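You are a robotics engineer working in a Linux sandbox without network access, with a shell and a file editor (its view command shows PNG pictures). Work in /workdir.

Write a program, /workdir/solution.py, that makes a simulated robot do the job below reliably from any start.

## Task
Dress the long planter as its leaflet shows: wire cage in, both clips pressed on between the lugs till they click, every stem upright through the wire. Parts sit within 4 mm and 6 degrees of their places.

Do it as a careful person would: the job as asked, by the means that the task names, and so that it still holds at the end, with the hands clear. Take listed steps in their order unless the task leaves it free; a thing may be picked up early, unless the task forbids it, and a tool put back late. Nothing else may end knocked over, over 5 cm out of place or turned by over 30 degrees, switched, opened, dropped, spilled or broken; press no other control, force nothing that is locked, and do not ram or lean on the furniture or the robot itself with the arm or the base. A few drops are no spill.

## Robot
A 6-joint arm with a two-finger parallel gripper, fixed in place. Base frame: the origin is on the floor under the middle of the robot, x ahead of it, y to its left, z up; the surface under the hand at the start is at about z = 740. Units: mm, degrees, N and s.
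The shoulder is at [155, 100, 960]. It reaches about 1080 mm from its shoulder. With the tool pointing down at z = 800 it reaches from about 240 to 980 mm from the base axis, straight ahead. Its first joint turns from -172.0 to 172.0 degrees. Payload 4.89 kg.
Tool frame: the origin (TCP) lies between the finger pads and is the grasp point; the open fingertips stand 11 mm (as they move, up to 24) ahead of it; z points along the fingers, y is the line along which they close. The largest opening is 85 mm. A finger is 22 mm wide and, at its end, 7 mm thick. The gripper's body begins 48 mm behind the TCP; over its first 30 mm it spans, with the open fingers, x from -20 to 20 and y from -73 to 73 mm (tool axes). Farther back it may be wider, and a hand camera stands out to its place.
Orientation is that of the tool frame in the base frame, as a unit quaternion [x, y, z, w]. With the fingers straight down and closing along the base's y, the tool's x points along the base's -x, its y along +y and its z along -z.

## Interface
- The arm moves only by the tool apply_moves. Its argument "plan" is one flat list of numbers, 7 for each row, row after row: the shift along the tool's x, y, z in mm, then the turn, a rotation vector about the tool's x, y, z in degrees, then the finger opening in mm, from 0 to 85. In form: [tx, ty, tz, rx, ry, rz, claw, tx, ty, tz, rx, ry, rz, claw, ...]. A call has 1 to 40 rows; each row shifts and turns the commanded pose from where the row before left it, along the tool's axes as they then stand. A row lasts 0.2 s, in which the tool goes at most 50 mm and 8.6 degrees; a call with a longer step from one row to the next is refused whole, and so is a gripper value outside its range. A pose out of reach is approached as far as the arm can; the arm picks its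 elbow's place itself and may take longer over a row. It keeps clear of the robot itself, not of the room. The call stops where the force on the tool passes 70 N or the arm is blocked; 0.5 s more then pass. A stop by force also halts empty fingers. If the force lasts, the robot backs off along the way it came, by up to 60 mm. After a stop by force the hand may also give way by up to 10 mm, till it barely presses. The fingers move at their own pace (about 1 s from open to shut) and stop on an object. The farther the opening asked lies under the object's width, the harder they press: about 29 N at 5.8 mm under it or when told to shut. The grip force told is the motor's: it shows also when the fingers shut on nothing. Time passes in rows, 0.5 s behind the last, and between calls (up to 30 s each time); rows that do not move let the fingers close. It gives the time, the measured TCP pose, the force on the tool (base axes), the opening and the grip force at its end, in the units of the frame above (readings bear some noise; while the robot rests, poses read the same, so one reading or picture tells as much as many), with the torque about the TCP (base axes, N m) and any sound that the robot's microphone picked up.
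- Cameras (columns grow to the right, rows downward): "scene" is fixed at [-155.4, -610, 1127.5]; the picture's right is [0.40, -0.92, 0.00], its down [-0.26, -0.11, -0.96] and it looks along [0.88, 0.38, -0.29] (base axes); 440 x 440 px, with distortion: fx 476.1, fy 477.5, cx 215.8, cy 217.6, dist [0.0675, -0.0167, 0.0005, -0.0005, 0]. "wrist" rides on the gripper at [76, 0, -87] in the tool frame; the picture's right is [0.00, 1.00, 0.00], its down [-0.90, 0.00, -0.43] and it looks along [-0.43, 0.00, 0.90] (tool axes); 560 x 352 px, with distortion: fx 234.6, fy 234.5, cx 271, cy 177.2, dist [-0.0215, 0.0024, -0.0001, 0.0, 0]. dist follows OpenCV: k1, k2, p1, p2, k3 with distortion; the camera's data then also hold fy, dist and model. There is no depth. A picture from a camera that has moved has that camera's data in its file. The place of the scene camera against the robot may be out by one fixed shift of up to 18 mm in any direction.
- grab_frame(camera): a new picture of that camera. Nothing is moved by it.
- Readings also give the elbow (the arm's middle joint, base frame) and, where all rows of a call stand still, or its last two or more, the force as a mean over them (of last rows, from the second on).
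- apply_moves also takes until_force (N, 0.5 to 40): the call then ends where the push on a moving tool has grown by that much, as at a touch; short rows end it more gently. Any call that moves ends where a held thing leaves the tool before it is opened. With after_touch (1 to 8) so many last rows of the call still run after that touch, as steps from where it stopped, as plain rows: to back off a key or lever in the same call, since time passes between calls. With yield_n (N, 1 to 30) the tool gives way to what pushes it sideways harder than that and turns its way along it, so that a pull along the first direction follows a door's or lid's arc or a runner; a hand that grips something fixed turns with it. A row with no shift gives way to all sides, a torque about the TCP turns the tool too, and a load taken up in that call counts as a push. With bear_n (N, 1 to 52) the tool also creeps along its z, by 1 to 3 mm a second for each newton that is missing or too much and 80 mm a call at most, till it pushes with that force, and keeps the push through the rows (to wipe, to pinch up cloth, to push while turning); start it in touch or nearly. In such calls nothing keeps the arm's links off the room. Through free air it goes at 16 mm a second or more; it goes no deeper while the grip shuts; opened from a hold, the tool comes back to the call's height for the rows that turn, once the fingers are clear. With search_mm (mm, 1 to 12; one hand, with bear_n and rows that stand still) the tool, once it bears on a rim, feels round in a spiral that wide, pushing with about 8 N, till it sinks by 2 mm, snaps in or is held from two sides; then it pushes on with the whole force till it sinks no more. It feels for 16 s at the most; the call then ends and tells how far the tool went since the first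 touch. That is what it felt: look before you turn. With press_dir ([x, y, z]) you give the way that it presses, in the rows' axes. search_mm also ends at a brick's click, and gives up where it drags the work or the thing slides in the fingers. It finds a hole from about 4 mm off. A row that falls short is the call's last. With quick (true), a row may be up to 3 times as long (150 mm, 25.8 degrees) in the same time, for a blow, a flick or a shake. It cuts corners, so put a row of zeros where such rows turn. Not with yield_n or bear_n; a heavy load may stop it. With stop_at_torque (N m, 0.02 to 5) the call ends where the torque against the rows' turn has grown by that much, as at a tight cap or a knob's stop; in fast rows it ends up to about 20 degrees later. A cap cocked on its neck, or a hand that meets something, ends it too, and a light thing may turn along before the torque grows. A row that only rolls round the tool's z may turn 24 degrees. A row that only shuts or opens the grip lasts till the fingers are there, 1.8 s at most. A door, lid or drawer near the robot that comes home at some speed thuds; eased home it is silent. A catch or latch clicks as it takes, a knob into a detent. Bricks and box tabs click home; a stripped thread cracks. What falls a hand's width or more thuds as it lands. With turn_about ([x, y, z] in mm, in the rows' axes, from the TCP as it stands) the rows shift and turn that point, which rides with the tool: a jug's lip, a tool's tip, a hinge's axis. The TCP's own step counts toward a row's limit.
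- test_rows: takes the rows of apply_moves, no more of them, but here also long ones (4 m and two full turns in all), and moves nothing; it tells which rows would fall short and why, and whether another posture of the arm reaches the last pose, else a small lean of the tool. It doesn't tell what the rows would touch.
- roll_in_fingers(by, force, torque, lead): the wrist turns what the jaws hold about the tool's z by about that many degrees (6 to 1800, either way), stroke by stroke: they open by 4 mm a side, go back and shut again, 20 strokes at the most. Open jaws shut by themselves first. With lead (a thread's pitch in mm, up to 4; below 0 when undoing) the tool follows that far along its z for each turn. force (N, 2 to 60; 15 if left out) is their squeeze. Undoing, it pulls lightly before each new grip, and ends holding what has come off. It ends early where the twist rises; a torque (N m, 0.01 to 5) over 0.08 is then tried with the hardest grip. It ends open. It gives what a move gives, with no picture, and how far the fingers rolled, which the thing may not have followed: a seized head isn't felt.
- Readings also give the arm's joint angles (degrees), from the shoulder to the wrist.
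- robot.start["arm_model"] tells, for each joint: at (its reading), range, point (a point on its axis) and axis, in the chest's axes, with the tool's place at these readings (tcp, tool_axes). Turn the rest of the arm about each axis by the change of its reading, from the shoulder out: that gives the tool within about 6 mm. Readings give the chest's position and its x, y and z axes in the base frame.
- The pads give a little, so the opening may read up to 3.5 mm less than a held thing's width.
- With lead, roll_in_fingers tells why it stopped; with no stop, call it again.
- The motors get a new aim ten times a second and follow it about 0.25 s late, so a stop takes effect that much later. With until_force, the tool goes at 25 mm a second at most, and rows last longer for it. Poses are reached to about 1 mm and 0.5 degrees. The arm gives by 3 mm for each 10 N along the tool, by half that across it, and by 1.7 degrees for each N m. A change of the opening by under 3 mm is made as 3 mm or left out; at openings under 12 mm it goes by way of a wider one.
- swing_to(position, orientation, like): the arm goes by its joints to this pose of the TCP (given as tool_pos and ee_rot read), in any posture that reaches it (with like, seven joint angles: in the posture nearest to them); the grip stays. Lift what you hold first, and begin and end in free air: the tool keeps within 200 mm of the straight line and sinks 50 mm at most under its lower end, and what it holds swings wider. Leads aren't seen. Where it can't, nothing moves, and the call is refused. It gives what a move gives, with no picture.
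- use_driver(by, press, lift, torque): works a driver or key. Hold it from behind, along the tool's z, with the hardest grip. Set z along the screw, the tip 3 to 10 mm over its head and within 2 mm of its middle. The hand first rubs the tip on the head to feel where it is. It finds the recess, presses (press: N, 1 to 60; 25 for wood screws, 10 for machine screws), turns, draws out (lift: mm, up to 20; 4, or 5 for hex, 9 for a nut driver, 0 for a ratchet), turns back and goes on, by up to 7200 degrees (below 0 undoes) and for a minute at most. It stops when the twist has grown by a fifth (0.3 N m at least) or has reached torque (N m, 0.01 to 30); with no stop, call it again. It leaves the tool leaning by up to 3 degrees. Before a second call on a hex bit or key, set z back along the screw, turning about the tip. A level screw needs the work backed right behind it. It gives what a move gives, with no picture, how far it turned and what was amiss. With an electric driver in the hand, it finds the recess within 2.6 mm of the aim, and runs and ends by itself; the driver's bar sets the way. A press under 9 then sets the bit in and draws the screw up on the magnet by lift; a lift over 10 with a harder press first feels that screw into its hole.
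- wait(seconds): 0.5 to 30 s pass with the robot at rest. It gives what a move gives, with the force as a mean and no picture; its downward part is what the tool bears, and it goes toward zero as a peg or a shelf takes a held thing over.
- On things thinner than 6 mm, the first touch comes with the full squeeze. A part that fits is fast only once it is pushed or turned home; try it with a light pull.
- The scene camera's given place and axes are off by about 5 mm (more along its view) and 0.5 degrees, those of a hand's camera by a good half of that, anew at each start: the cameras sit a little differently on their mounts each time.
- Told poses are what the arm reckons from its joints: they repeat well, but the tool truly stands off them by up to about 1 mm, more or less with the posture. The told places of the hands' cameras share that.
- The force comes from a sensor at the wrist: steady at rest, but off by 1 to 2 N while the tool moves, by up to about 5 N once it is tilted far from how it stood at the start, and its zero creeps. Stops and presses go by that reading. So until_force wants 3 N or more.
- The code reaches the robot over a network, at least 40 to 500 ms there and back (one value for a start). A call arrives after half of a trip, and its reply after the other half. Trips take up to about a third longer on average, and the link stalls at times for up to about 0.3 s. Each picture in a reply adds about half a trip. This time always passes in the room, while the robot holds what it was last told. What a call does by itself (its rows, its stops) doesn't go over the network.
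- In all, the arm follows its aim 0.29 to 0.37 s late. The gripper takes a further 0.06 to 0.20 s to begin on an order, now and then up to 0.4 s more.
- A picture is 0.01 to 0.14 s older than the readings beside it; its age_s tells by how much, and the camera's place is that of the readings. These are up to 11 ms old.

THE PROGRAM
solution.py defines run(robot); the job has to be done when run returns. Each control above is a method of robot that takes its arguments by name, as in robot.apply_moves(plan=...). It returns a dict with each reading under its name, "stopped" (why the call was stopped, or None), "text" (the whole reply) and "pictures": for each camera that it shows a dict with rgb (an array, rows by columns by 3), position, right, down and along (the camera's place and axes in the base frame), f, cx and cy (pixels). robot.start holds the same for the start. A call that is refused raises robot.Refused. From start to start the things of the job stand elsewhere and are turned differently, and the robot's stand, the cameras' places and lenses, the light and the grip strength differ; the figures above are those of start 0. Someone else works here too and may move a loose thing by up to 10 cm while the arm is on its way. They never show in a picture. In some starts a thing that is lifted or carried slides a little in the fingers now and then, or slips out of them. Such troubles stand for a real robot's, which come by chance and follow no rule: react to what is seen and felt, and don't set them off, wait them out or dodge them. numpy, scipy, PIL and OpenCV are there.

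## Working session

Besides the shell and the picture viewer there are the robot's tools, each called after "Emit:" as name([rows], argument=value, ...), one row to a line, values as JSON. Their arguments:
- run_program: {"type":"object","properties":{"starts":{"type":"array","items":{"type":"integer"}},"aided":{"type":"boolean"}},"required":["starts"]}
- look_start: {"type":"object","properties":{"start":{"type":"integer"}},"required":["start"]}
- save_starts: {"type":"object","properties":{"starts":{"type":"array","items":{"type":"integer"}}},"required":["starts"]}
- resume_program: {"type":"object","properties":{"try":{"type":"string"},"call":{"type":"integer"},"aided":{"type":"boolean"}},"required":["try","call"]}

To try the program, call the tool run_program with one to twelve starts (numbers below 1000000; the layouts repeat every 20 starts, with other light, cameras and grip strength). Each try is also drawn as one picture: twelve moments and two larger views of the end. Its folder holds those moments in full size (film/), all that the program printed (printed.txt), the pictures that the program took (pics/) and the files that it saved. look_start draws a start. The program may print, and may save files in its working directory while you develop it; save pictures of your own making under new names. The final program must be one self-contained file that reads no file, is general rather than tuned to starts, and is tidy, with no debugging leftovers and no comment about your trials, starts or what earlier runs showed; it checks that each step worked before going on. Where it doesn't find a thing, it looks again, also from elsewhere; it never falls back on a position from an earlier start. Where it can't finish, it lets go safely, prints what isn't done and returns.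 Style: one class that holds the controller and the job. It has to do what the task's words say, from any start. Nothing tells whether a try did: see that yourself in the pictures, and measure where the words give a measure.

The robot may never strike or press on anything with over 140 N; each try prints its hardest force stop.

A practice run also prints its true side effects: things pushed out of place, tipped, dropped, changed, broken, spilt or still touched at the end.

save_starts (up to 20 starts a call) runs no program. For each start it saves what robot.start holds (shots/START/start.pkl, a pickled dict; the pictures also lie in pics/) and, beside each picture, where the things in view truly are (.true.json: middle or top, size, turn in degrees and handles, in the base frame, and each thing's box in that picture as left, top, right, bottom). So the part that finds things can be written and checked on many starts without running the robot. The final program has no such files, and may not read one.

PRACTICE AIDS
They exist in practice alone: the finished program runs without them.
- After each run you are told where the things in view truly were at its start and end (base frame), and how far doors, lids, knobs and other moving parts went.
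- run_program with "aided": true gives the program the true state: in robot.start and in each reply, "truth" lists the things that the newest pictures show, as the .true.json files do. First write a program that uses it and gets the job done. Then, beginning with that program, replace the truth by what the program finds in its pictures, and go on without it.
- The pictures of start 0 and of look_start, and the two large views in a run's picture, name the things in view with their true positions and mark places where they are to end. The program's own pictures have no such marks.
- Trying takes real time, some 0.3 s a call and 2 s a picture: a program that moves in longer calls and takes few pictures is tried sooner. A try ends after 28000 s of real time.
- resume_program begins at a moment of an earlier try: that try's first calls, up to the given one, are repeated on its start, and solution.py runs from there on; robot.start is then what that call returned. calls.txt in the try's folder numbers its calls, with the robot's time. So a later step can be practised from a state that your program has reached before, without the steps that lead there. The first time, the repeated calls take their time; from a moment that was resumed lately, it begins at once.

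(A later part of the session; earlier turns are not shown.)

```bash
cd /workdir && cat src/10_head.py src/20_arm.py src/30_camera.py
```

```text
"""Dresses the long planter: wire cage in, two rim clips on, thirteen stems through the wire.

Lengths are in mm and angles in degrees. A pose is a 4 x 4 matrix in the base frame. The frames of
the planter, the cage and the clips have x along the part; a stem's frame has its origin at the
foot and z along the shaft.
"""
import functools
import itertools
from types import SimpleNamespace

import cv2
import numpy as np
from scipy import ndimage, optimize
from scipy.spatial.transform import Rotation

UP = np.array([0.0, 0.0, 1.0])

# The fixed furniture, in the bench frame, whose x points away from the robot.
BENCH_HEADING = -45.0
BENCH_X, BENCH_Y, BENCH_Z = (420.0, 850.0), (-92.0, 530.0), 740.0
EASEL_LIP, EASEL_Y, EASEL_SLOPE = (847.0, 861.0), (0.0, 435.0), 59.0
SIDE_TABLE_CORNER = (622.0, -107.0, 900.0)
SAFE_Z = 965.0

# The arm and the hand.
CAMERA_AT, CAMERA_TILT = (76.0, 0.0, -87.5), 25.47
SHOULDER, ARM_REACH, ROLL_RANGE = (60.0, 0.0, 960.0), 808.0, 166.0
WRIST_BEHIND, WRIST_LINK, WRIST_ASIDE = 242.0, 100.0, 134.0

# The parts.
PLANTER_HALF, PLANTER_RIM, PLANTER_FLOOR, PLANTER_CORNER = (132.7, 58.3), 85.7, 5.5, 16.0
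PLANTER_WALL, LUGS_X, LUGS_Y = 3.3, (95.3, 115.2), 62.5
CAGE_HALF, CAGE_DECKS, CAGE_POSTS = (121.7, 49.1), (10.0, 73.0), (45.0, 121.7)
CAGE_PITCH, CAGE_ROW = 15.0, 13.0
HANDLE_X, HANDLE_TOP = 22.5, 98.7
CLIP_HALF, CLIP_BAR, CLIP_BLOCK = (65.5, 7.0), 16.0, 33.0
CLIP_X, CLIP_SEAT = 105.2, 74.5
CAGE_GRIP, CAGE_WIDTH, CLIP_GRIP, CLIP_WIDTH = 102.0, 47.6, 24.5, 28.0

# A stem's head is given by its radius at some heights over the foot.
HEADS = {
    "dahlia": ((170, 8), (171, 22), (176, 25.5), (186, 23), (195, 16), (200, 5)),
    "orange": ((156, 4), (159, 12), (164, 20.5), (167, 20), (176, 10)),
    "sprig": ((140, 5), (143, 14), (150, 18), (175, 16), (190, 10), (200, 3)),
    "white": ((128, 5), (131, 14), (137, 20.5), (143, 18), (147, 10)),
    "red": ((110, 4), (114, 11), (123, 20.5), (131, 18), (136, 10)),
}
STEM_RADIUS, STEM_WIDTH, STAND_FLOOR, STAND_TOP, STAND_MARGIN = 2.5, 5, 5.0, 46.0, 19.0

# Ways to hold a stem by its shaft: the tool's slant against the shaft, and the grip's height over the foot.
GRASPS = {
    "dahlia": ((45, 124), (55, 135), (35, 110), (65, 144)),
    "orange": ((45, 122), (55, 129), (35, 106), (65, 142)),
    "sprig": ((55, 122), (45, 108), (65, 128), (35, 94)),
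    "white": ((45, 106), (55, 113), (65, 116)),
    "red": ((55, 98), (48, 95)),
}
GRIP_ACROSS, GRIP_DEPTH, PARTED, BACK_OFF = -6.0, 5.0, 15, 40.0
RETREAT = ((0, 0), (BACK_OFF / 2, 0), (BACK_OFF, 0), (BACK_OFF, 30), (BACK_OFF, 60), (BACK_OFF, 90))

# A stem cannot balance on its foot, so it is set down leaning a little towards a corner of its cell.
REST_FOOT, REST_LEAN = 1.5, 1.3
MOST_OFF, MOST_TILT = 3.4, 5.2

# The leaflet's stems in its order: the kind and the cells. The planter's y points away from the robot.
LEAFLET = [
    ("dahlia", [(0.0, 0.0)]),
    ("orange", [(45.0, 0.0), (-45.0, 0.0)]),
    ("sprig", [(90.0, 0.0), (-90.0, 0.0)]),
    ("white", [(22.5, 39.0), (22.5, -39.0), (-22.5, 39.0), (-22.5, -39.0)]),
    ("red", [(67.5, 39.0), (-67.5, 39.0), (67.5, -39.0), (-67.5, -39.0)]),
]

# Layers of a picture that bring out one kind of thing, from the logarithms of red, green and blue.
LAYERS = {
    "grey": lambda r, g, b: (r + g + b) / 3,
    "warm": lambda r, g, b: 1.5 * r - 0.8 * b,
    "red": lambda r, g, b: r,
    "wire": lambda r, g, b: g - r,
    "yellow": lambda r, g, b: g - b,
    "shaft": lambda r, g, b: np.maximum(g - 0.6 * r - 0.4 * b - 1.2 * np.maximum(b - r, 0), 0),
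}

# How a part's outline stands out from afar, given a layer's values inside, on and outside it; the
# least ratings of that, and of the part's match from close by.
OUTLINES = {
    "cage": SimpleNamespace(layer="wire", half=CAGE_HALF, top=CAGE_DECKS[1] + 1, rough=0.4, sure=0.16,
                            contrast=lambda inner, on, outer: np.tanh((on - outer) / 0.1)),
    "planter": SimpleNamespace(layer="grey", half=PLANTER_HALF, top=PLANTER_RIM + 1, rough=0.5, sure=0.5,
                               contrast=lambda inner, on, outer: np.tanh((on - inner) / 0.3) + np.tanh((on - outer) / 0.3)),
    "clip": SimpleNamespace(layer="warm", half=CLIP_HALF, top=CLIP_BAR, rough=0.45, sure=0.48,
                            contrast=lambda inner, on, outer: np.tanh((outer - inner) / 0.6)),
}


def unit(v):
    return v / np.linalg.norm(v, axis=-1, keepdims=True)


def turn(rotvec):
    return Rotation.from_rotvec(np.asarray(rotvec, float), degrees=True).as_matrix()


def pose(at=(0, 0, 0), axes=np.eye(3)):
    out = np.eye(4)
    out[:3, :3], out[:3, 3] = axes, at
    return out


def flat(x, y, z, yaw=0.0):
    return pose((x, y, z), turn(UP * yaw))


def nudge(step):
    """The pose for a shift and a rotation vector, given as six numbers."""
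    return pose(step[:3], turn(step[3:]))


def carry(frame, points):
    return np.asarray(points, float) @ frame[:3, :3].T + frame[:3, 3]


def heading(angle):
    return np.array([np.cos(np.radians(angle)), np.sin(np.radians(angle)), 0.0])


def bearing(v):
    return np.degrees(np.arctan2(v[1], v[0]))


def wrap(angle, period=360.0):
    return (angle + period / 2) % period - period / 2


def along_lines(lines, spacing):
    """Points and tangents spread over line segments."""
    points, tangents = [], []
    for a, b in np.asarray(lines, float):
        count = max(1, round(np.linalg.norm(b - a) / spacing))
        points += [a + (b - a) * (i + 0.5) / count for i in range(count)]
        tangents += [unit(b - a)] * count
    return np.array(points), np.array(tangents)


def rectangle(half, z, corner=0.0):
    """The sides of a level rectangle, counterclockwise, without its corners."""
    (a, b), c = half, corner
    return [((-a + c, -b, z), (a - c, -b, z)), ((a, -b + c, z), (a, b - c, z)),
            ((a - c, b, z), (-a + c, b, z)), ((-a, b - c, z), (-a, -b + c, z))]


def rotation_vector(axes):
    return Rotation.from_matrix(axes).as_rotvec(degrees=True)


def tilt(frame):
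    return np.degrees(np.arccos(np.clip(frame[2, 2], -1, 1)))


def standing(foot, axis, facing):
    """A stem's pose from its foot and its axis, with x towards the bearing `facing`."""
    y = unit(np.cross(axis, heading(facing)))
    return pose(foot, np.column_stack([np.cross(y, unit(axis)), y, unit(axis)]))


def pointing_down(at, yaw, pitch=0.0):
    """The tool with its camera behind it as it faces `yaw`, the fingers swung forward by `pitch`."""
    return pose(at, turn(UP * yaw) @ turn((0, 180 - pitch, 0)))


def facing_away(frame):
    """Of a part's two like poses, the one whose y points away from the robot."""
    return frame if frame[:3, 1] @ heading(BENCH_HEADING) > 0 else frame @ flat(0, 0, 0, 180)


def distance(a, b):
    return np.linalg.norm((a - b)[:3, 3])


def nearest_cell(point):
    """The middle of the mesh's cell round a point, in the cage's frame."""
    rows = np.floor(point[1] / CAGE_ROW) + np.array([0, 1])
    cells = [((np.round(point[0] / CAGE_PITCH - row % 2 / 2) + row % 2 / 2) * CAGE_PITCH, row * CAGE_ROW) for row in rows]
    return min(cells, key=lambda cell: np.linalg.norm(point[:2] - cell))


def shifted(frame, by):
    return pose(by) @ frame


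def outside(a, b):
    """The signed distance from a right-angled corner, given those from its two faces."""
    return np.hypot(np.maximum(a, 0), np.maximum(b, 0)) + np.minimum(np.maximum(a, b), 0)


AROUND = unit(np.array([way for way in itertools.product((-1, 0, 1), repeat=3) if any(way)]))
MOUNT = pose(CAMERA_AT, turn((0, -CAMERA_TILT, 0)) @ turn(UP * 90))
BENCH = flat(0, 0, 0, BENCH_HEADING)
inv = np.linalg.inv


class PlanterDresser:
    """Holds the arm's controller, the camera work and the steps of the job."""

    def __init__(self, robot):
        self.robot = robot
        self.clicks = 0
        self.absorb(robot.start)
        self.opening = 85.0
        self.held = None
        self.mount_error = np.eye(4)
        self.wires = self.cage_wires()
        self.planter = self.cage = self.spare = None
        self.clipped, self.stems, self.stands = [], [], []

    # ------------------------------------------------------------------ the arm

    def absorb(self, reply):
        self.reply = reply
        self.tool = pose(reply["tool_pos"], Rotation.from_quat(reply["ee_rot"]).as_matrix())
        self.gap = reply["finger_gap"]
        self.clicks += "snap" in reply["text"]

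    def attempt(self, goals, pace, **options):
        """Leads the tool through the poses, `pace` mm a row. Tells why it was stopped, or None."""
        path = [self.tool]
        for goal in goals:
            start = path[-1]
            shift, swing = (goal - start)[:3, 3], rotation_vector(start[:3, :3].T @ goal[:3, :3])
            count = int(max(np.linalg.norm(shift) / pace, np.linalg.norm(swing) / min(8, pace / 2.5))) + 1
            path += [pose(start[:3, 3] + shift * part, start[:3, :3] @ turn(swing * part))
                     for part in np.arange(1, count + 1) / count]
        steps = [inv(a) @ b for a, b in zip(path, path[1:])]
        rows = [[*step[:3, 3], *rotation_vector(step[:3, :3]), self.opening] for step in steps]
        for first in range(0, len(rows), 40):
            self.absorb(self.robot.apply_moves(plan=np.ravel(rows[first:first + 40]).tolist(), **options))
            if self.reply["stopped"]:
                return self.reply["stopped"]
        return None

    def move(self, *goals, pace=45.0):
        stopped = self.attempt(goals, pace)
        if stopped:
            raise RuntimeError(f"the arm was stopped: {stopped}")

    def feel(self, goals, pace, force):
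        """Moves till the push has grown by `force`. Tells whether something was met."""
        stopped = self.attempt(goals, pace, until_force=force)
        if stopped and "held" in stopped:
            raise RuntimeError(f"the arm was stopped: {stopped}")
        return bool(stopped)

    def grip(self, opening):
        self.opening = float(opening)
        self.absorb(self.robot.apply_moves(plan=[0.0] * 6 + [self.opening]))
        if opening > 0:
            self.held = None

    @staticmethod
    def roll_of(tool):
        """How far the hand is turned about the vertical from facing the bench."""
        return wrap(bearing(np.cross(tool[:3, 1], UP)) - BENCH_HEADING)

    def pulled_in(self, tool, pivot, axis):
        """The pose, turned about a line by no more than it takes to bring it within reach, or None."""
        for angle in sorted(np.arange(-40, 41, 2), key=abs):
            turned = pose(pivot, turn(unit(axis) * angle)) @ pose(-pivot) @ tool
            if self.in_reach(turned):
                return turned
        return None

    def raised(self, tool):
        """The pose, lifted as far as needed for the hand and its load to pass over all that stands."""
        load = [carry(self.held.hold, self.held.underside)] if self.held else []
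        points = carry(tool, np.vstack([self.hand_points(round(self.gap)), *load]))
        lowest = points[points[:, 2].argmin()]
        lift = UP * max(0.0, SAFE_Z - lowest[2])
        tool, lowest = shifted(tool, lift), lowest + lift
        wrist = self.wrist(tool)[0][0]
        leaning = self.pulled_in(tool, lowest, np.cross(wrist - lowest, SHOULDER - wrist))
        return tool if leaning is None else leaning

    def travel(self, goal, pace=45.0):
        """Goes up, across and down to a pose, turning the wrist the way that its range allows."""
        ends = self.raised(self.tool), self.raised(goal)
        rolls = [self.roll_of(end) for end in ends]
        first, last = (turn(-UP * roll) @ end[:3, :3] for roll, end in zip(rolls, ends))
        swing = rotation_vector(first.T @ last)
        count = int(max(abs(rolls[1] - rolls[0]), np.linalg.norm(swing)) / 21) + 1
        across = [self.raised(pose(ends[0][:3, 3] + part * (ends[1] - ends[0])[:3, 3],
                                   turn(UP * np.interp(part, (0, 1), rolls)) @ first @ turn(swing * part)))
                  for part in np.arange(count + 1) / count]
        self.move(*across, goal, pace=pace)

    # ------------------------------------------------------------------ room for the hand

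    @staticmethod
    def fingertip(gap):
        return np.interp(gap, (0, 36, 48, 85), (24, 21.5, 20.5, 11))

    @functools.cache
    def hand_points(self, gap):
        """Points on the fingers, the gripper, the camera and the wrist, in the tool frame."""
        tip, pad = self.fingertip(gap), gap / 2
        out, back = np.interp(gap, (0, 37, 85), (62, 67, 69)), np.interp(gap, (0, 37, 85), (-64, -73, -87))
        finger = [(tip, -11, 11, pad, pad + 7), (tip - 12, -11, 11, pad, pad + 10), (tip - 36, -11, 11, pad, pad + 12),
                  (tip - 45, -14, 14, pad, pad + 30), (back + 4, -14, 14, 30, out), (back - 6, -14, 14, 30, out)]
        link = [(tip - 40, -20, 20, pad, pad + 14), (-78, -20, 20, 0, 22)]
        body = [(-78, -32, 32, 0, 40), (-100, -37, 37, 0, 38), (-200, -40, 40, 0, 40), (-300, -45, 45, 0, 45)]
        camera = [(-84, 37, 96, 0, 14), (-116, 37, 96, 0, 14)]
        plug = [(-80, -54, -31, 0, 20), (-125, -54, -31, 0, 20)]
        points = []
        for sections, spacing in ((finger, 6), (link, 12), (body, 24), (camera, 16), (plug, 15)):
            sections = np.array(sections, float)
            for z in np.linspace(sections[0, 0], sections[-1, 0], round(np.ptp(sections[:, 0]) / spacing) + 1):
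                x0, x1, y0, y1 = (np.interp(-z, -sections[:, 0], column) for column in sections.T[1:])
                points += [(x, side * y, z) for x in np.linspace(x0, x1, 4) for y in np.linspace(y0, y1, 3) for side in (1, -1)]
        return np.array(points)

    @staticmethod
    def wrist(tool):
        """The middles of the two wrist joints before the last, how far the arm stretches and the last joint's angle."""
        out = carry(tool, -WRIST_BEHIND * UP) - SHOULDER
        aside = heading(bearing(out) + np.degrees(np.arccos(min(WRIST_ASIDE / np.hypot(*out[:2]), 1))))
        link = unit(np.cross(aside, tool[:3, 2]))
        second = out + WRIST_LINK * link
        first = second - WRIST_ASIDE * aside
        return np.array([first, second]) + SHOULDER, np.linalg.norm(first), bearing(link @ tool[:3, :3])

    def in_reach(self, tool):
        """Whether the arm can get there, with its last joint turned the short way from facing the bench."""
        _, stretch, joint = self.wrist(tool)
        return stretch < ARM_REACH and abs(joint) < ROLL_RANGE and abs(joint - self.roll_of(tool)) < 90

    def obstacles(self, without=None):
        """Upright blocks round all that stands on the bench, as rows of: top's middle, yaw, half sizes, rounding."""
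        blocks = list(self.stands)
        for stem in self.stems:
            if stem is not without:
                rings = HEADS[stem.kind]
                widest = max(range(len(rings)), key=lambda i: rings[i][1])
                blocks += [(*carry(stem.pose, UP * height), 0, 0, 0, radius) for height, radius in rings[widest:]]
        parts = [(0, 0, PLANTER_FLOOR + CAGE_DECKS[1] + 1, *CAGE_HALF)]
        for side in (1, -1):
            parts += [(0, side * PLANTER_HALF[1], PLANTER_RIM, PLANTER_HALF[0], 2),
                      (side * PLANTER_HALF[0], 0, PLANTER_RIM, 2, PLANTER_HALF[1]),
                      (side * HANDLE_X, 0, PLANTER_FLOOR + HANDLE_TOP + 1, 1.5, 13),
                      (side * CLIP_X, 0, CLIP_SEAT + CLIP_BAR, *CLIP_HALF[::-1]),
                      (side * CLIP_X, 0, CLIP_SEAT + CLIP_BLOCK, 7, 14)]
        yaw = np.radians(bearing(self.planter[:3, 0]))
        # Brushing the planter harms less than brushing a stem, so its parts are taken a little smaller.
        return np.array(blocks + [(*carry(self.planter, part[:3]) - 3 * UP, yaw, *part[3:], 0) for part in parts])

    def clearance(self, tool, points, blocks):
        """The least distance from the wrist and from points in the tool frame to the blocks and the furniture."""
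        points = np.vstack([carry(tool, points)] + [joint + 60 * AROUND for joint in self.wrist(tool)[0]])
        x, y, z = carry(inv(BENCH), points).T
        slope = np.radians(EASEL_SLOPE)
        easel = np.max([EASEL_LIP[0] - x, EASEL_Y[0] - y, y - EASEL_Y[1],
                        (z - EASEL_LIP[1]) * np.cos(slope) - (x - EASEL_LIP[0]) * np.sin(slope)], 0)
        side_table = np.max([SIDE_TABLE_CORNER[0] - x, y - SIDE_TABLE_CORNER[1], z - SIDE_TABLE_CORNER[2]], 0)
        least = min(easel.min() - 2, side_table.min() - 8, z.min() - BENCH_Z)
        for *top, yaw, long, short, rounding in blocks:
            reach = long + short + rounding + 20
            near = points[(z < top[2] + 20) & (np.abs(points[:, 0] - top[0]) < reach)] - top
            if len(near):
                along = np.abs(near[:, 0] * np.cos(yaw) + near[:, 1] * np.sin(yaw)) - long
                across = np.abs(near[:, 1] * np.cos(yaw) - near[:, 0] * np.sin(yaw)) - short
                least = min(least, outside(outside(along, across) - rounding, near[:, 2]).min())
        return least

    # ------------------------------------------------------------------ pictures

    def make_view(self, picture):
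        """A wrist picture with its camera's told pose; rows that the fingers may hide are left out."""
        left, _, right = np.linalg.svd(np.array([picture["right"], picture["down"], picture["along"]]).T)
        return SimpleNamespace(
            log=np.log(picture["rgb"].astype(np.float32) + 12), told=pose(picture["position"], left @ right),
            focal=np.array([picture["f"], picture["fy"]]), centre=np.array([picture["cx"], picture["cy"]]),
            dist=picture["dist"], last_row=picture["cy"] + 0.13 * picture["fy"], layers={})

    def camera(self, view):
        return view.told @ self.mount_error

    def project(self, view, points):
        """Pixels of points in the base frame, and the pixels per mm at each of them."""
        local = carry(inv(self.camera(view)), points)
        depth = np.maximum(local[..., 2:], 1.0)
        xy = np.clip(local[..., :2] / depth, -2, 2)
        r2 = (xy ** 2).sum(-1, keepdims=True)
        pixels = xy * (1 + view.dist[0] * r2 + view.dist[1] * r2 ** 2) * view.focal + view.centre
        return pixels, view.focal[0] / depth

    @staticmethod
    def in_sight(view, pixels):
        """From 0 outside the picture or behind the fingers to 1 well within it."""
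        x, y = pixels[..., 0], pixels[..., 1]
        return np.clip(np.min([x, y, view.log.shape[1] - 1 - x, view.last_row - y], 0) / 6, 0, 1)

    def seen_mean(self, view, points, values, weights=1.0):
        """The mean of the values at those points that are in sight. It shrinks if they are few."""
        weights = weights * self.in_sight(view, self.project(view, points)[0])
        return (values * weights).sum(-1) / np.maximum(weights.sum(-1), 0.3 * weights.shape[-1])

    @staticmethod
    def sample(view, layer, blur, pixels):
        if (layer, blur) not in view.layers:
            smooth = cv2.GaussianBlur(LAYERS[layer](*np.moveaxis(view.log, 2, 0)), (0, 0), blur)
            view.layers[layer, blur] = cv2.resize(smooth, None, fx=3, fy=3, interpolation=cv2.INTER_CUBIC)
        index = np.moveaxis(pixels[..., ::-1], -1, 0) * 3 + 1
        return ndimage.map_coordinates(view.layers[layer, blur], index, order=1, mode="nearest")

    def across(self, view, layer, blur, points, tangents, reach):
        """A layer's values on lines and `reach` pixels to their left and right, as seen from above."""
        pixels = self.project(view, points)[0]
        way = self.project(view, points + tangents)[0] - pixels
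        side = way[..., ::-1] * (1, -1) / (np.linalg.norm(way, axis=-1, keepdims=True) + 1e-9) * reach
        return self.sample(view, layer, blur, np.stack([pixels + side, pixels, pixels - side]))

    @staticmethod
    def climb(score, steps, rounds=30):
        """The numbers near zero at which the score is highest; `steps` gives their sizes."""
        axes = np.diag(np.asarray(steps, float))

        def slope(x):
            return np.array([score(x @ axes - 0.2 * axis) - score(x @ axes + 0.2 * axis) for axis in axes]) / 0.4

        best = optimize.minimize(lambda x: -score(x @ axes), np.zeros(len(axes)), jac=slope, method="SLSQP",
                                 bounds=[(-15, 15)] * len(axes), options={"maxiter": rounds, "ftol": 1e-3})
        return best.x @ axes

    def search_outline(self, view, layer, half, z, contrast, count=1):
        """The best places for a level rectangle at height z, as (score, pose) pairs.

        `contrast` rates the values inside, on and outside one of its sides.
        """
        cell, reach, size = 2.0, 3, 200
        grid = np.dstack([*np.mgrid[-size:size + 1, -size:size + 1] * cell, np.zeros((2 * size + 1,) * 2)])
        middle = BENCH @ flat(np.mean(BENCH_X), np.mean(BENCH_Y), z)
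        pixels = self.project(view, carry(middle, grid))[0]
        plan = np.float32([self.sample(view, layer, 0.8, pixels), self.in_sight(view, pixels),
                           self.on_bench(carry(middle, grid))]).transpose(1, 2, 0)
        found = []
        for yaw in range(0, 180, 3):
            turned = cv2.warpAffine(plan, cv2.getRotationMatrix2D((size, size), -yaw, 1), plan.shape[:2])
            top, seen, allowed = turned.transpose(2, 0, 1)
            sides = []
            for axis in (0, 1):
                for sign in (1, -1):
                    rating = contrast(np.roll(top, sign * reach, axis), top, np.roll(top, -sign * reach, axis)) * seen
                    rating = ndimage.uniform_filter1d(rating, round(1.8 * half[1 - axis] / cell), 1 - axis)
                    sides.append(np.roll(rating, -sign * round(half[axis] / cell), axis))
            ends, flanks = sides[0] + sides[1], sides[2] + sides[3] + 2 * np.minimum(sides[2], sides[3])
            score = (ends + flanks) / 6 * allowed
            for _ in range(count):
                row, column = np.unravel_index(score.argmax(), score.shape)
                found.append((score[row, column],
                              middle @ flat(0, 0, BENCH_Z - z, yaw) @ pose(grid[row, column])))
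                cv2.circle(score, (int(column), int(row)), round(half[0] / cell), 0, -1)
        best = []
        for score, frame in sorted(found, key=lambda item: -item[0]):
            if all(np.linalg.norm((frame - other)[:3, 3]) > half[0] for _, other in best):
                best.append((score, frame))
        return best[:count]

    @staticmethod
    def on_bench(points):
        x, y, _ = np.moveaxis(carry(inv(BENCH), points), -1, 0)
        return (x > BENCH_X[0]) & (x < BENCH_X[1]) & (y > BENCH_Y[0]) & (y < BENCH_Y[1])

    def snap(self):
        return self.make_view(self.robot.grab_frame(camera="wrist")["pictures"]["wrist"])

    def viewpoint(self, target, yaw, slant, distance=200.0):
        """A tool pose from which the camera, facing `yaw`, sees the target `slant` off the vertical."""
        ray = heading(yaw) * np.sin(np.radians(slant)) - UP * np.cos(np.radians(slant))
        tool = pointing_down((0, 0, 0), yaw, slant - 14)
        tool = shifted(tool, target - ray * distance - carry(tool, CAMERA_AT))
        return shifted(tool, ray / ray[2] * (self.raised(tool) - tool)[2, 3])

    def look(self, target, yaw, slant, distance=200.0):
        self.travel(self.viewpoint(target, yaw, slant, distance))
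        return self.snap()

    def overviews(self):
        """Pictures of the whole bench, each from elsewhere."""
        middle = carry(BENCH, (np.mean(BENCH_X) - 20, np.mean(BENCH_Y), BENCH_Z))
        for yaw, slant in ((0, 12), (0, 25), (35, 12), (-35, 12)):
            yield self.look(middle, BENCH_HEADING + yaw, slant, 560)
```

```bash
cd /workdir && cat src/40_parts.py src/50_stems.py src/60_plan.py
```

```text
    # ------------------------------------------------------------------ cage, planter and clips

    @staticmethod
    def cage_wires():
        """The cage's stout frame and the mesh of its top deck, as points and tangents."""
        low, top = CAGE_DECKS
        frame = rectangle(CAGE_HALF, low) + rectangle(CAGE_HALF, top)
        for side in (-1, 1):
            frame += [((side * x, y, low), (side * x, y, top)) for x in CAGE_POSTS for y in (-CAGE_HALF[1], CAGE_HALF[1])]
            frame += [((side * HANDLE_X, -11, HANDLE_TOP), (side * HANDLE_X, 11, HANDLE_TOP))]
        radius = CAGE_PITCH / 3 ** 0.5
        mesh = []
        for row in range(-4, 5):
            for column in range(-9, 9):
                cell = np.array([(column + row % 2 / 2) * CAGE_PITCH, row * 1.5 * radius, top])
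                mesh += [(cell + radius * heading(a), cell + radius * heading(a + 60)) for a in (-30, 30, 90)]
        points, tangents = along_lines(mesh, 4.0)
        inside = (np.abs(points[:, :2]) < np.array(CAGE_HALF) - 4).all(1)
        return [np.vstack([stout, fine[inside]]) for stout, fine in zip(along_lines(frame, 4.0), (points, tangents))]

    def cage_match(self, views, frame, blur):
        """How well the pictures show the cage's wires at this pose, from 0 to 1."""
        points, tangents = carry(frame, self.wires[0]), self.wires[1] @ frame[:3, :3].T
        total = 0.0
        for view in views:
            left, on, right = self.across(view, "wire", blur, points, tangents, 1.5 + 1.5 * blur)
            total += self.seen_mean(view, points, np.tanh((on - (left + right) / 2) * 6))
        return total / len(views)

    def fit_flat(self, match, views, frame, reach=0, swing=0):
        """Slides and turns a part about the vertical till it matches the pictures best.

        With `reach` and `swing`, all places that many mm and degrees round the given one are tried first.
        """
        shifts = np.arange(-reach, reach + 1, 2)
        trials = [frame @ flat(x, y, 0, yaw) for x in shifts for y in shifts for yaw in np.arange(-swing, swing + 1, 1.5)]
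        frame = max(trials, key=lambda trial: match(views, trial, 1.2))
        for blur in (1.2, 0.7):
            step = self.climb(lambda s: 100 * match(views, frame @ flat(s[0], s[1], 0, s[2]), blur), (1, 1, 0.5))
            frame = frame @ flat(step[0], step[1], 0, step[2])
        return frame, match(views, frame, 0.7)

    def calibrate(self, views, frame):
        """Finds how the camera truly sits on the hand, from views of the cage from several sides."""
        self.mount_error = np.eye(4)
        frame = self.fit_flat(self.cage_match, views[:1], frame, 10, 3)[0]
        rows, places = [], []
        for view in views:
            place = self.fit_flat(self.cage_match, [view], frame, 16)[0][:3, 3]
            ray = place + UP * CAGE_DECKS[1] - view.told[:3, 3]
            shift = view.told[:3, :3] - np.outer(ray / ray[2], view.told[2, :3])
            rows.append(np.c_[-shift[:2], np.eye(2)])
            places.append(place[:2])
        guess = np.linalg.lstsq(np.vstack(rows + [0.2 * np.eye(3, 5)]), np.r_[np.ravel(places), 0, 0, 0], rcond=None)[0]
        frame = pose((*guess[3:], BENCH_Z), frame[:3, :3])
        state = np.r_[guess[:3], np.zeros(7)]
        spread = np.array([3, 3, 4, 0.5, 0.5, 0.5, 99, 99, 0.5, 99])

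        def score(values, blur):
            self.mount_error = nudge(values[:6])
            return 100 * self.cage_match(views, frame @ flat(*values[6:]), blur) - 0.05 * np.sum((values / spread) ** 2)

        for blur in (1.2, 0.7):
            state = state + self.climb(lambda s: score(state + s, blur), (1, 1, 1, 0.25, 0.25, 0.25, 1, 1, 1, 0.5), 60)
        self.mount_error = nudge(state[:6])
        return frame @ flat(*state[6:])

    def planter_match(self, views, frame, blur):
        """How well the pictures show the planter's bright rim and dark lugs at this pose, but for those under a clip."""
        def bare(points):
            return np.all([np.abs(points[:, 0] - side * CLIP_X) > 16 for side in self.clipped] + [points[:, 2] > 0], 0)

        rim, rim_way = along_lines(rectangle(PLANTER_HALF, PLANTER_RIM, PLANTER_CORNER), 4.0)
        lugs, lug_way = along_lines([((sx * x, sy * (LUGS_Y - 1.5), PLANTER_RIM - 1), (sx * x, sy * (LUGS_Y + 1.5), PLANTER_RIM - 1))
                                     for x in LUGS_X for sx in (-1, 1) for sy in (-1, 1)], 1.5)
        inward = np.cross(UP, rim_way) * PLANTER_WALL / 2
        total = 0.0
        for view in views:
            for edge, sign in ((carry(frame, rim + inward), -1), (carry(frame, rim - inward), 1)):
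                left, _, right = self.across(view, "grey", blur, edge, rim_way @ frame[:3, :3].T, blur)
                rise = np.tanh(sign * (left - right) * 5)
                total += self.seen_mean(view, edge, np.maximum(rise, -0.3 * rise), bare(rim) * (1 + np.abs(rim_way[:, 1])))
            left, on, right = self.across(view, "grey", blur, carry(frame, lugs), lug_way @ frame[:3, :3].T, 2.5 + blur)
            total += self.seen_mean(view, carry(frame, lugs), np.tanh((left + right) / 2 - on), bare(lugs))
        return total / len(views) / (3 if len(self.clipped) < 2 else 2)

    def clip_match(self, views, frame, blur):
        """How well pictures from above show the dark outline of a clip at this pose."""
        points, tangents = along_lines(rectangle(CLIP_HALF, CLIP_BAR - 1, 1.0), 2.0)
        weights = np.where(np.abs(tangents[:, 1]) > 0.5, 3.0, np.abs(points[:, 0]) > 20)
        total = 0.0
        for view in views:
            inside, _, outside = self.across(view, "red", blur, carry(frame, points), tangents @ frame[:3, :3].T, blur)
            contrast = (np.exp(outside) - np.exp(inside)) / np.median(np.exp(outside))
            total += np.average(np.tanh(contrast * 2), weights=weights)
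        return total / len(views)

    # ------------------------------------------------------------------ finding stems

    def shaft_rating(self, view, points, tangent, blur):
        """How much the picture looks like the middle of a shaft at these points, from 0 to 1."""
        pixels, scale = self.project(view, points)
        left, on, right = self.across(view, "shaft", blur, points, tangent, scale * (STEM_RADIUS + 1) + blur)
        rating = np.tanh(np.maximum(on - (left + right) / 2 - 0.3 * np.abs(left - right), 0) * 3)
        return rating * self.in_sight(view, pixels)

    def fit_shaft(self, views, stem, heights, seen=None, blurs=(2.0, 1.0)):
        """Shifts and tilts a stem's pose till its shaft matches at these heights, of which each view has `seen` some."""
        seen = np.ones((len(views), len(heights))) if seen is None else seen
        middle = pose(UP * heights.mean())

        def moved(s):
            return stem @ middle @ nudge([s[0], s[1], 0, s[2], s[3], 0]) @ inv(middle)

        def ratings(trial, blur):
            return seen * [self.shaft_rating(view, carry(trial, heights[:, None] * UP), trial[:3, 2], blur) for view in views]

        for blur in blurs:
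            stem = moved(self.climb(lambda s: 100 * ratings(moved(s), blur).sum() / max(seen.sum(), 1) - 0.01 * s @ s,
                                    (1, 1, 1.5, 1.5)))
        return stem, ratings(stem, blurs[-1]).sum(1) / np.maximum(seen.sum(1), 1)

    def shaft_candidates(self, views, middle, reach):
        """Places round `middle` where all pictures show an upright shaft over the stand's top."""
        cell = 2.0
        grid = np.mgrid[-reach:reach:cell, -reach:reach:cell].transpose(1, 2, 0) + middle[:2]
        votes = np.zeros((len(views),) + grid.shape[:2])
        for vote, view in zip(votes, views):
            for height in range(50, 110, 6):
                points = np.dstack([grid, np.full(vote.shape, BENCH_Z + STAND_FLOOR + height)])
                vote += self.shaft_rating(view, points, UP, 1.5) / 10
        score = np.sqrt(votes).mean(0) ** 2
        peaks = (score == ndimage.maximum_filter(score, 7)) & (score > 0.06)
        return [flat(*place, BENCH_Z + STAND_FLOOR) for place in grid[peaks][np.argsort(-score[peaks])][:25]]

    def head_rating(self, view, stem, kind):
        """The share of the place of this kind's head that has its colour, or None if it is out of sight."""
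        (low, _), (high, _) = HEADS[kind][0], HEADS[kind][-1]
        spots = [(0, 0, 0)] + [radius * heading(a) for radius in (5, 10) for a in range(0, 360, 45)]
        pixels = self.project(view, carry(stem, np.array(spots) + UP * (low + high) / 2))[0]
        if not self.in_sight(view, pixels).all():
            return None
        wire, yellow, grey = (self.sample(view, layer, 1.0, pixels) for layer in ("wire", "yellow", "grey"))
        red, green = -wire, 0.6 * wire + 0.4 * yellow
        return np.mean({
            "dahlia": (red > 0.35) & (red < 1.2) & (yellow < 0.17),
            "orange": (red > 0.65) & (yellow > 0.1),
            "sprig": (green > 0.06) & (red < 0.02),
            "white": 0.8 * ((green < 0.08) & (red < 0.25) & (grey > np.median(view.log) - 0.4)),
            "red": (red > 0.85) & (yellow < 0.15),
        }[kind])

    def name_stem(self, views, stem):
        """The kind whose head the pictures show on this shaft, and how surely."""
        votes = {}
        for kind in HEADS:
            ratings = [rating for view in views if (rating := self.head_rating(view, stem, kind)) is not None]
            votes[kind] = np.mean(np.sqrt(ratings)) ** 2 if len(ratings) > 1 else 0.0
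        kind = max(votes, key=votes.get)
        return kind, votes[kind]

    def stems_in(self, views, middle):
        """The stems that stand round `middle` outside the planter."""
        found = []
        for place in self.shaft_candidates(views, middle, 200):
            stem, _ = self.fit_shaft(views, place, np.arange(STAND_TOP, 108, 2))
            kind, _ = self.name_stem(views, stem)
            stem, ratings = self.fit_shaft(views, stem, np.arange(STAND_TOP, HEADS[kind][0][0] - 8, 2), blurs=(1.0,))
            kind, sureness = self.name_stem(views, stem)
            shaft = np.mean(np.sqrt(ratings)) ** 2 * (2.5 if kind == "sprig" else 1)
            if shaft > 0.18 and sureness > 0.45 and tilt(stem) < 9 and not self.over_planter(stem[:3, 3]):
                found.append(SimpleNamespace(kind=kind, pose=stem, score=shaft * sureness, cell=None, missed=[]))
        return found

    # ------------------------------------------------------------------ measuring stems

    def over_planter(self, point):
        return (np.abs(carry(inv(self.planter), point)[:2]) < PLANTER_HALF).all()

    def bare_heights(self, stem):
        """The heights over the foot at which a standing stem's shaft can be seen."""
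        return np.arange(6 if self.over_planter(stem.pose[:3, 3]) else STAND_TOP, HEADS[stem.kind][0][0] - 4, 2.0)

    def visible(self, eye, points, stem):
        """Which points of a stem no head, no other shaft and no part of the planter hides from the eye."""
        def at(z):
            part = np.maximum((z - points[..., 2:]) / (eye[2] - points[..., 2:]), 0)
            return points + part * (eye - points), part[..., 0] > 0

        crossing, below = at(self.planter[2, 3] + PLANTER_RIM)
        x, y, _ = np.moveaxis(np.abs(carry(inv(self.planter), crossing)), -1, 0)
        inside = (x < CLIP_X - CLIP_HALF[1] - 3) & (y < PLANTER_HALF[1] - 4)
        beyond = (x > PLANTER_HALF[0] + 4) | (y > PLANTER_HALF[1] + 4)
        clear = ~below | (inside if self.over_planter(stem.pose[:3, 3]) else beyond)
        rays = unit(points - eye)
        for other in self.stems:
            foot, axis = other.pose[:3, 3], other.pose[:3, 2]
            for height, radius in HEADS[other.kind]:
                crossing, below = at(foot[2] + height)
                clear &= ~below | (np.linalg.norm(crossing - foot - axis * height, axis=-1) > radius + 2)
            if other is not stem:
                normal = np.cross(axis, rays)
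                height = (np.cross(eye - foot, rays) * normal).sum(-1) / (normal ** 2).sum(-1)
                clear &= (np.abs(unit(normal) @ (foot - eye)) > 6.5) | (height < 0) | (height > HEADS[other.kind][0][0])
        return clear

    @staticmethod
    def insight(eye, stem, heights):
        """What a view of a shaft at these heights tells about the places of its foot and of its point 100 mm up."""
        ray = carry(stem, UP * 70) - eye
        side = unit(np.cross(UP, ray))[:2]
        rows = np.hstack([np.outer(1 - heights / 100, side), np.outer(heights / 100, side)])
        return rows.T @ rows * np.hypot(*unit(ray)[:2]) * 250 ** 2 / (ray @ ray)

    @staticmethod
    def doubt(insights):
        """About how many mm a fit to views with these insights may be off."""
        return np.trace(inv(sum(insights) + 1e-3 * np.eye(4))) ** 0.5

    def viewpoints_for(self, stem):
        """Tool poses for looking at a standing stem: the pair that tells most, then the best additions."""
        heights = self.bare_heights(stem)
        points = carry(stem.pose, heights[:, None] * UP)
        tools, insights = [], []
        for roll in range(-150, 151, 15):
            for slant in (22, 34, 46):
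                tool = self.viewpoint(points.mean(0), BENCH_HEADING + roll, slant)
                if self.in_reach(tool) and self.clearance(tool, self.hand_points(85), []) > 20:
                    eye = carry(tool, CAMERA_AT)
                    tools.append(tool)
                    insights.append(self.insight(eye, stem.pose, heights[self.visible(eye, points, stem)]) * (1 - abs(roll) / 900))

        def doubt(chosen):
            return self.doubt([insights[i] for i in chosen])

        chosen = sorted(min(itertools.combinations(range(len(tools)), 2), key=doubt),
                        key=lambda i: abs(self.roll_of(tools[i]) - self.roll_of(self.tool)))
        while len(chosen) < 5:
            chosen.append(min(set(range(len(tools))) - set(chosen), key=lambda i: doubt(chosen + [i])))
        return [tools[i] for i in chosen]

    def refit_stem(self, stem, views, reach):
        """Fits a standing stem to the pictures, within `reach` of its cell or place. Tells whether they show it well."""
        heights, eyes = self.bare_heights(stem), [view.told[:3, 3] for view in views]
        deck = CAGE_DECKS[1]
        pivot = carry(self.cage, (*stem.cell, deck)) if stem.cell else carry(stem.pose, UP * deck)
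        steps = range(-reach, reach + 1, 2)
        shifts = np.array([(x, y, 0) for x in steps for y in steps if np.hypot(x, y) < reach + 0.5])
        axes = unit(UP + 0.06 * np.array([(x, y, 0) for x in range(-2, 3) for y in range(-2, 3)]))
        points = pivot + shifts[:, None, None] + axes[:, None] * (heights[::3, None] - deck)
        score = -0.003 * np.linalg.norm(shifts, axis=1)[:, None]
        for view, eye in zip(views, eyes):
            seen = self.visible(eye, points[:, [len(axes) // 2]], stem)
            score = score + np.mean(self.shaft_rating(view, points, UP, 2.0) * seen, -1) ** 0.5 / len(views)
        shift, axis = np.unravel_index(score.argmax(), score.shape)
        fitted = standing(pivot + shifts[shift] - axes[axis] * deck, axes[axis], 0)
        for blur in (2.0, 1.0):
            points = carry(fitted, heights[:, None] * UP)
            seen = np.array([self.visible(eye, points, stem) * self.in_sight(view, self.project(view, points)[0])
                             for view, eye in zip(views, eyes)])
            fitted, ratings = self.fit_shaft(views, fitted, heights, seen, (blur,))
        shown = ratings > (0.09 if stem.kind == "sprig" else 0.15)
        doubt = self.doubt([self.insight(eye, fitted, heights[(row > 0.5) & good]) for eye, row, good in zip(eyes, seen, shown)])
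        self.debug = ratings, seen.sum(1), doubt
        if doubt > 2.2 or tilt(fitted) > 20 or np.linalg.norm(carry(fitted, UP * deck) - pivot) > reach + 1.5:
            return False
        stem.pose = fitted @ pose(UP * (stem.pose - fitted)[2, 3])
        return True

    def measure_stem(self, stem, content=lambda: True):
        """Looks at a standing stem from side after side, till it shows well and the result is `content`.

        Updates its pose and those of its neighbours. Gives the views, or None if it is not there.
        """
        views, there = [], False
        for tool in self.viewpoints_for(stem):
            self.travel(tool)
            views.append(self.snap())
            there = len(views) > 1 and self.refit_stem(stem, views, 6 if stem.cell else 14)
            if there and content():
                break
        if not (there or self.refit_stem(stem, views, 24)):
            return None
        for other in self.stems:
            if 0 < distance(other.pose, stem.pose) < 80:
                self.refit_stem(other, views, 6 if other.cell else 14)
        return views

    # ------------------------------------------------------------------ choosing grasps

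    def grip_point(self):
        """Where a shaft is held, in the tool frame: near the corner of the pads, so that the fingers stay short of the mesh."""
        return np.array([GRIP_ACROSS, 0, self.fingertip(STEM_WIDTH) - GRIP_DEPTH])

    def hold_for(self, slant, height):
        """A held stem's pose in the tool frame. Its x points to the side on which the hand is."""
        return pose(self.grip_point(), turn((0, slant, 0)) @ turn((180, 0, 0))) @ pose(-UP * height)

    def ways(self, stages, hold, side):
        """Tool poses from a grip out into the open: with the stem passing through its stages, and without it."""
        carrying = [standing(stage[:3, 3], stage[:3, 2], side) @ inv(hold) for stage in stages]
        leaving = [shifted(carrying[0] @ pose(-UP * back), UP * rise) for back, rise in RETREAT]
        return ([self.pulled_in(tool, stage[:3, 3], stage[:3, 2]) for tool, stage in zip(carrying, stages)],
                [self.pulled_in(tool, stages[0][:3, 3], stages[0][:3, 2]) for tool in leaving])

    def approach(self, stages, hold, blocks):
        """The ways to and from a stem that leave the hand most room."""
        shut, parted = self.hand_points(STEM_WIDTH), self.hand_points(PARTED)

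        def worth(room, tool):
            return min(room, 10) + 0.1 * min(room, 20) - abs(self.roll_of(tool)) / 150

        def roughly(side):
            tool = standing(stages[0][:3, 3], stages[0][:3, 2], side) @ inv(hold)
            swept = np.vstack([parted, parted - UP * BACK_OFF])
            return worth(self.clearance(tool, swept, blocks), tool) if self.in_reach(tool) else -99.0

        def fully(side):
            carrying, leaving = self.ways(stages, hold, side)
            if any(tool is None for tool in carrying + leaving):
                return SimpleNamespace(worth=-99.0, room=-99.0)
            room = min([self.clearance(tool, shut, blocks) for tool in carrying]
                       + [self.clearance(tool, parted, blocks) for tool in leaving])
            return SimpleNamespace(worth=worth(room, carrying[0]), room=room, side=side, carrying=carrying, leaving=leaving)

        sides = sorted(range(0, 360, 10), key=roughly)[-3:]
        sides = [max(range(side - 6, side + 7, 2), key=roughly) for side in sides]
        return max(map(fully, set(sides)), key=lambda way: way.worth)

    def way_for(self, stages, hold, without=None):
        way = self.approach(stages, hold, self.obstacles(without))
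        if way.room < -12:
            raise RuntimeError("there is no room for the hand")
        return way

    def in_cell(self, cell, towards, foot, lean, rise=0.0):
        """A stem's pose in a cell, `rise` over the floor, its foot shifted and its shaft leaning one way."""
        axis = UP * np.cos(np.radians(lean)) + heading(towards) * np.sin(np.radians(lean))
        return self.cage @ standing(np.array([*cell, rise]) + heading(towards) * foot, axis, towards)

    def at_rest(self, cell, lean=REST_LEAN):
        """The far row rests away from the robot and the others towards it, which leaves most room between them."""
        return self.in_cell(cell, 90 if cell[1] > 0 else -90, REST_FOOT, lean)

    def let_in(self, cell):
        """A stem's stages from its rest up. It leans outward on its way if its head has to pass close by a taller one."""
        outward = bearing((0, cell[1]) if cell[1] else cell)
        tops = [carry(inv(self.cage) @ stem.pose, UP * 170) for stem in self.stems if stem.cell and not stem.cell[1]]
        steep = 8.0 if cell[1] and any(np.linalg.norm(top[:2] - cell) < 47 for top in tops) else 2.0
        stages = [self.at_rest(cell)]
        for rise, lean in ((14, 0.0), (26, steep), (50, steep), (73, steep), (90, steep)):
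            foot = -max(CAGE_DECKS[1] - rise, 0) * np.tan(np.radians(lean))
            stages.append(self.in_cell(cell, outward, foot, lean, rise))
        return stages

    def drawn_out(self, stem):
        """A stem's stages from where it stands up into the open."""
        if not stem.cell:
            return [stem.pose @ pose(UP * rise) for rise in (0, 45, 90)]
        in_cage = inv(self.cage) @ stem.pose
        cell = nearest_cell(carry(in_cage, UP * CAGE_DECKS[1]))
        astray = [stem.pose @ pose(UP * 12)] if np.linalg.norm(in_cage[:2, 3] - cell) > 8 else []
        return [stem.pose, *astray, *self.let_in(cell)[1:]]

    def choose(self, stems, cell):
        """The stem and the grasp that leave most room where the stem is and where it is to go."""
        options = []
        for rank, grasp in enumerate(GRASPS[stems[0].kind]):
            hold = self.hold_for(*grasp)
            in_planter = self.approach(self.let_in(cell), hold, self.obstacles(stems[0])).room
            for stem in stems:
                rooms = in_planter, self.approach(self.drawn_out(stem), hold, self.obstacles(stem)).room
                worth = min(*rooms, 7) + 0.02 * np.minimum(rooms, 20).sum() - 0.3 * rank - 5 * stem.missed.count(grasp)
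                options.append((worth, stem, grasp))
        return max(options, key=lambda option: option[0])[1:]
```

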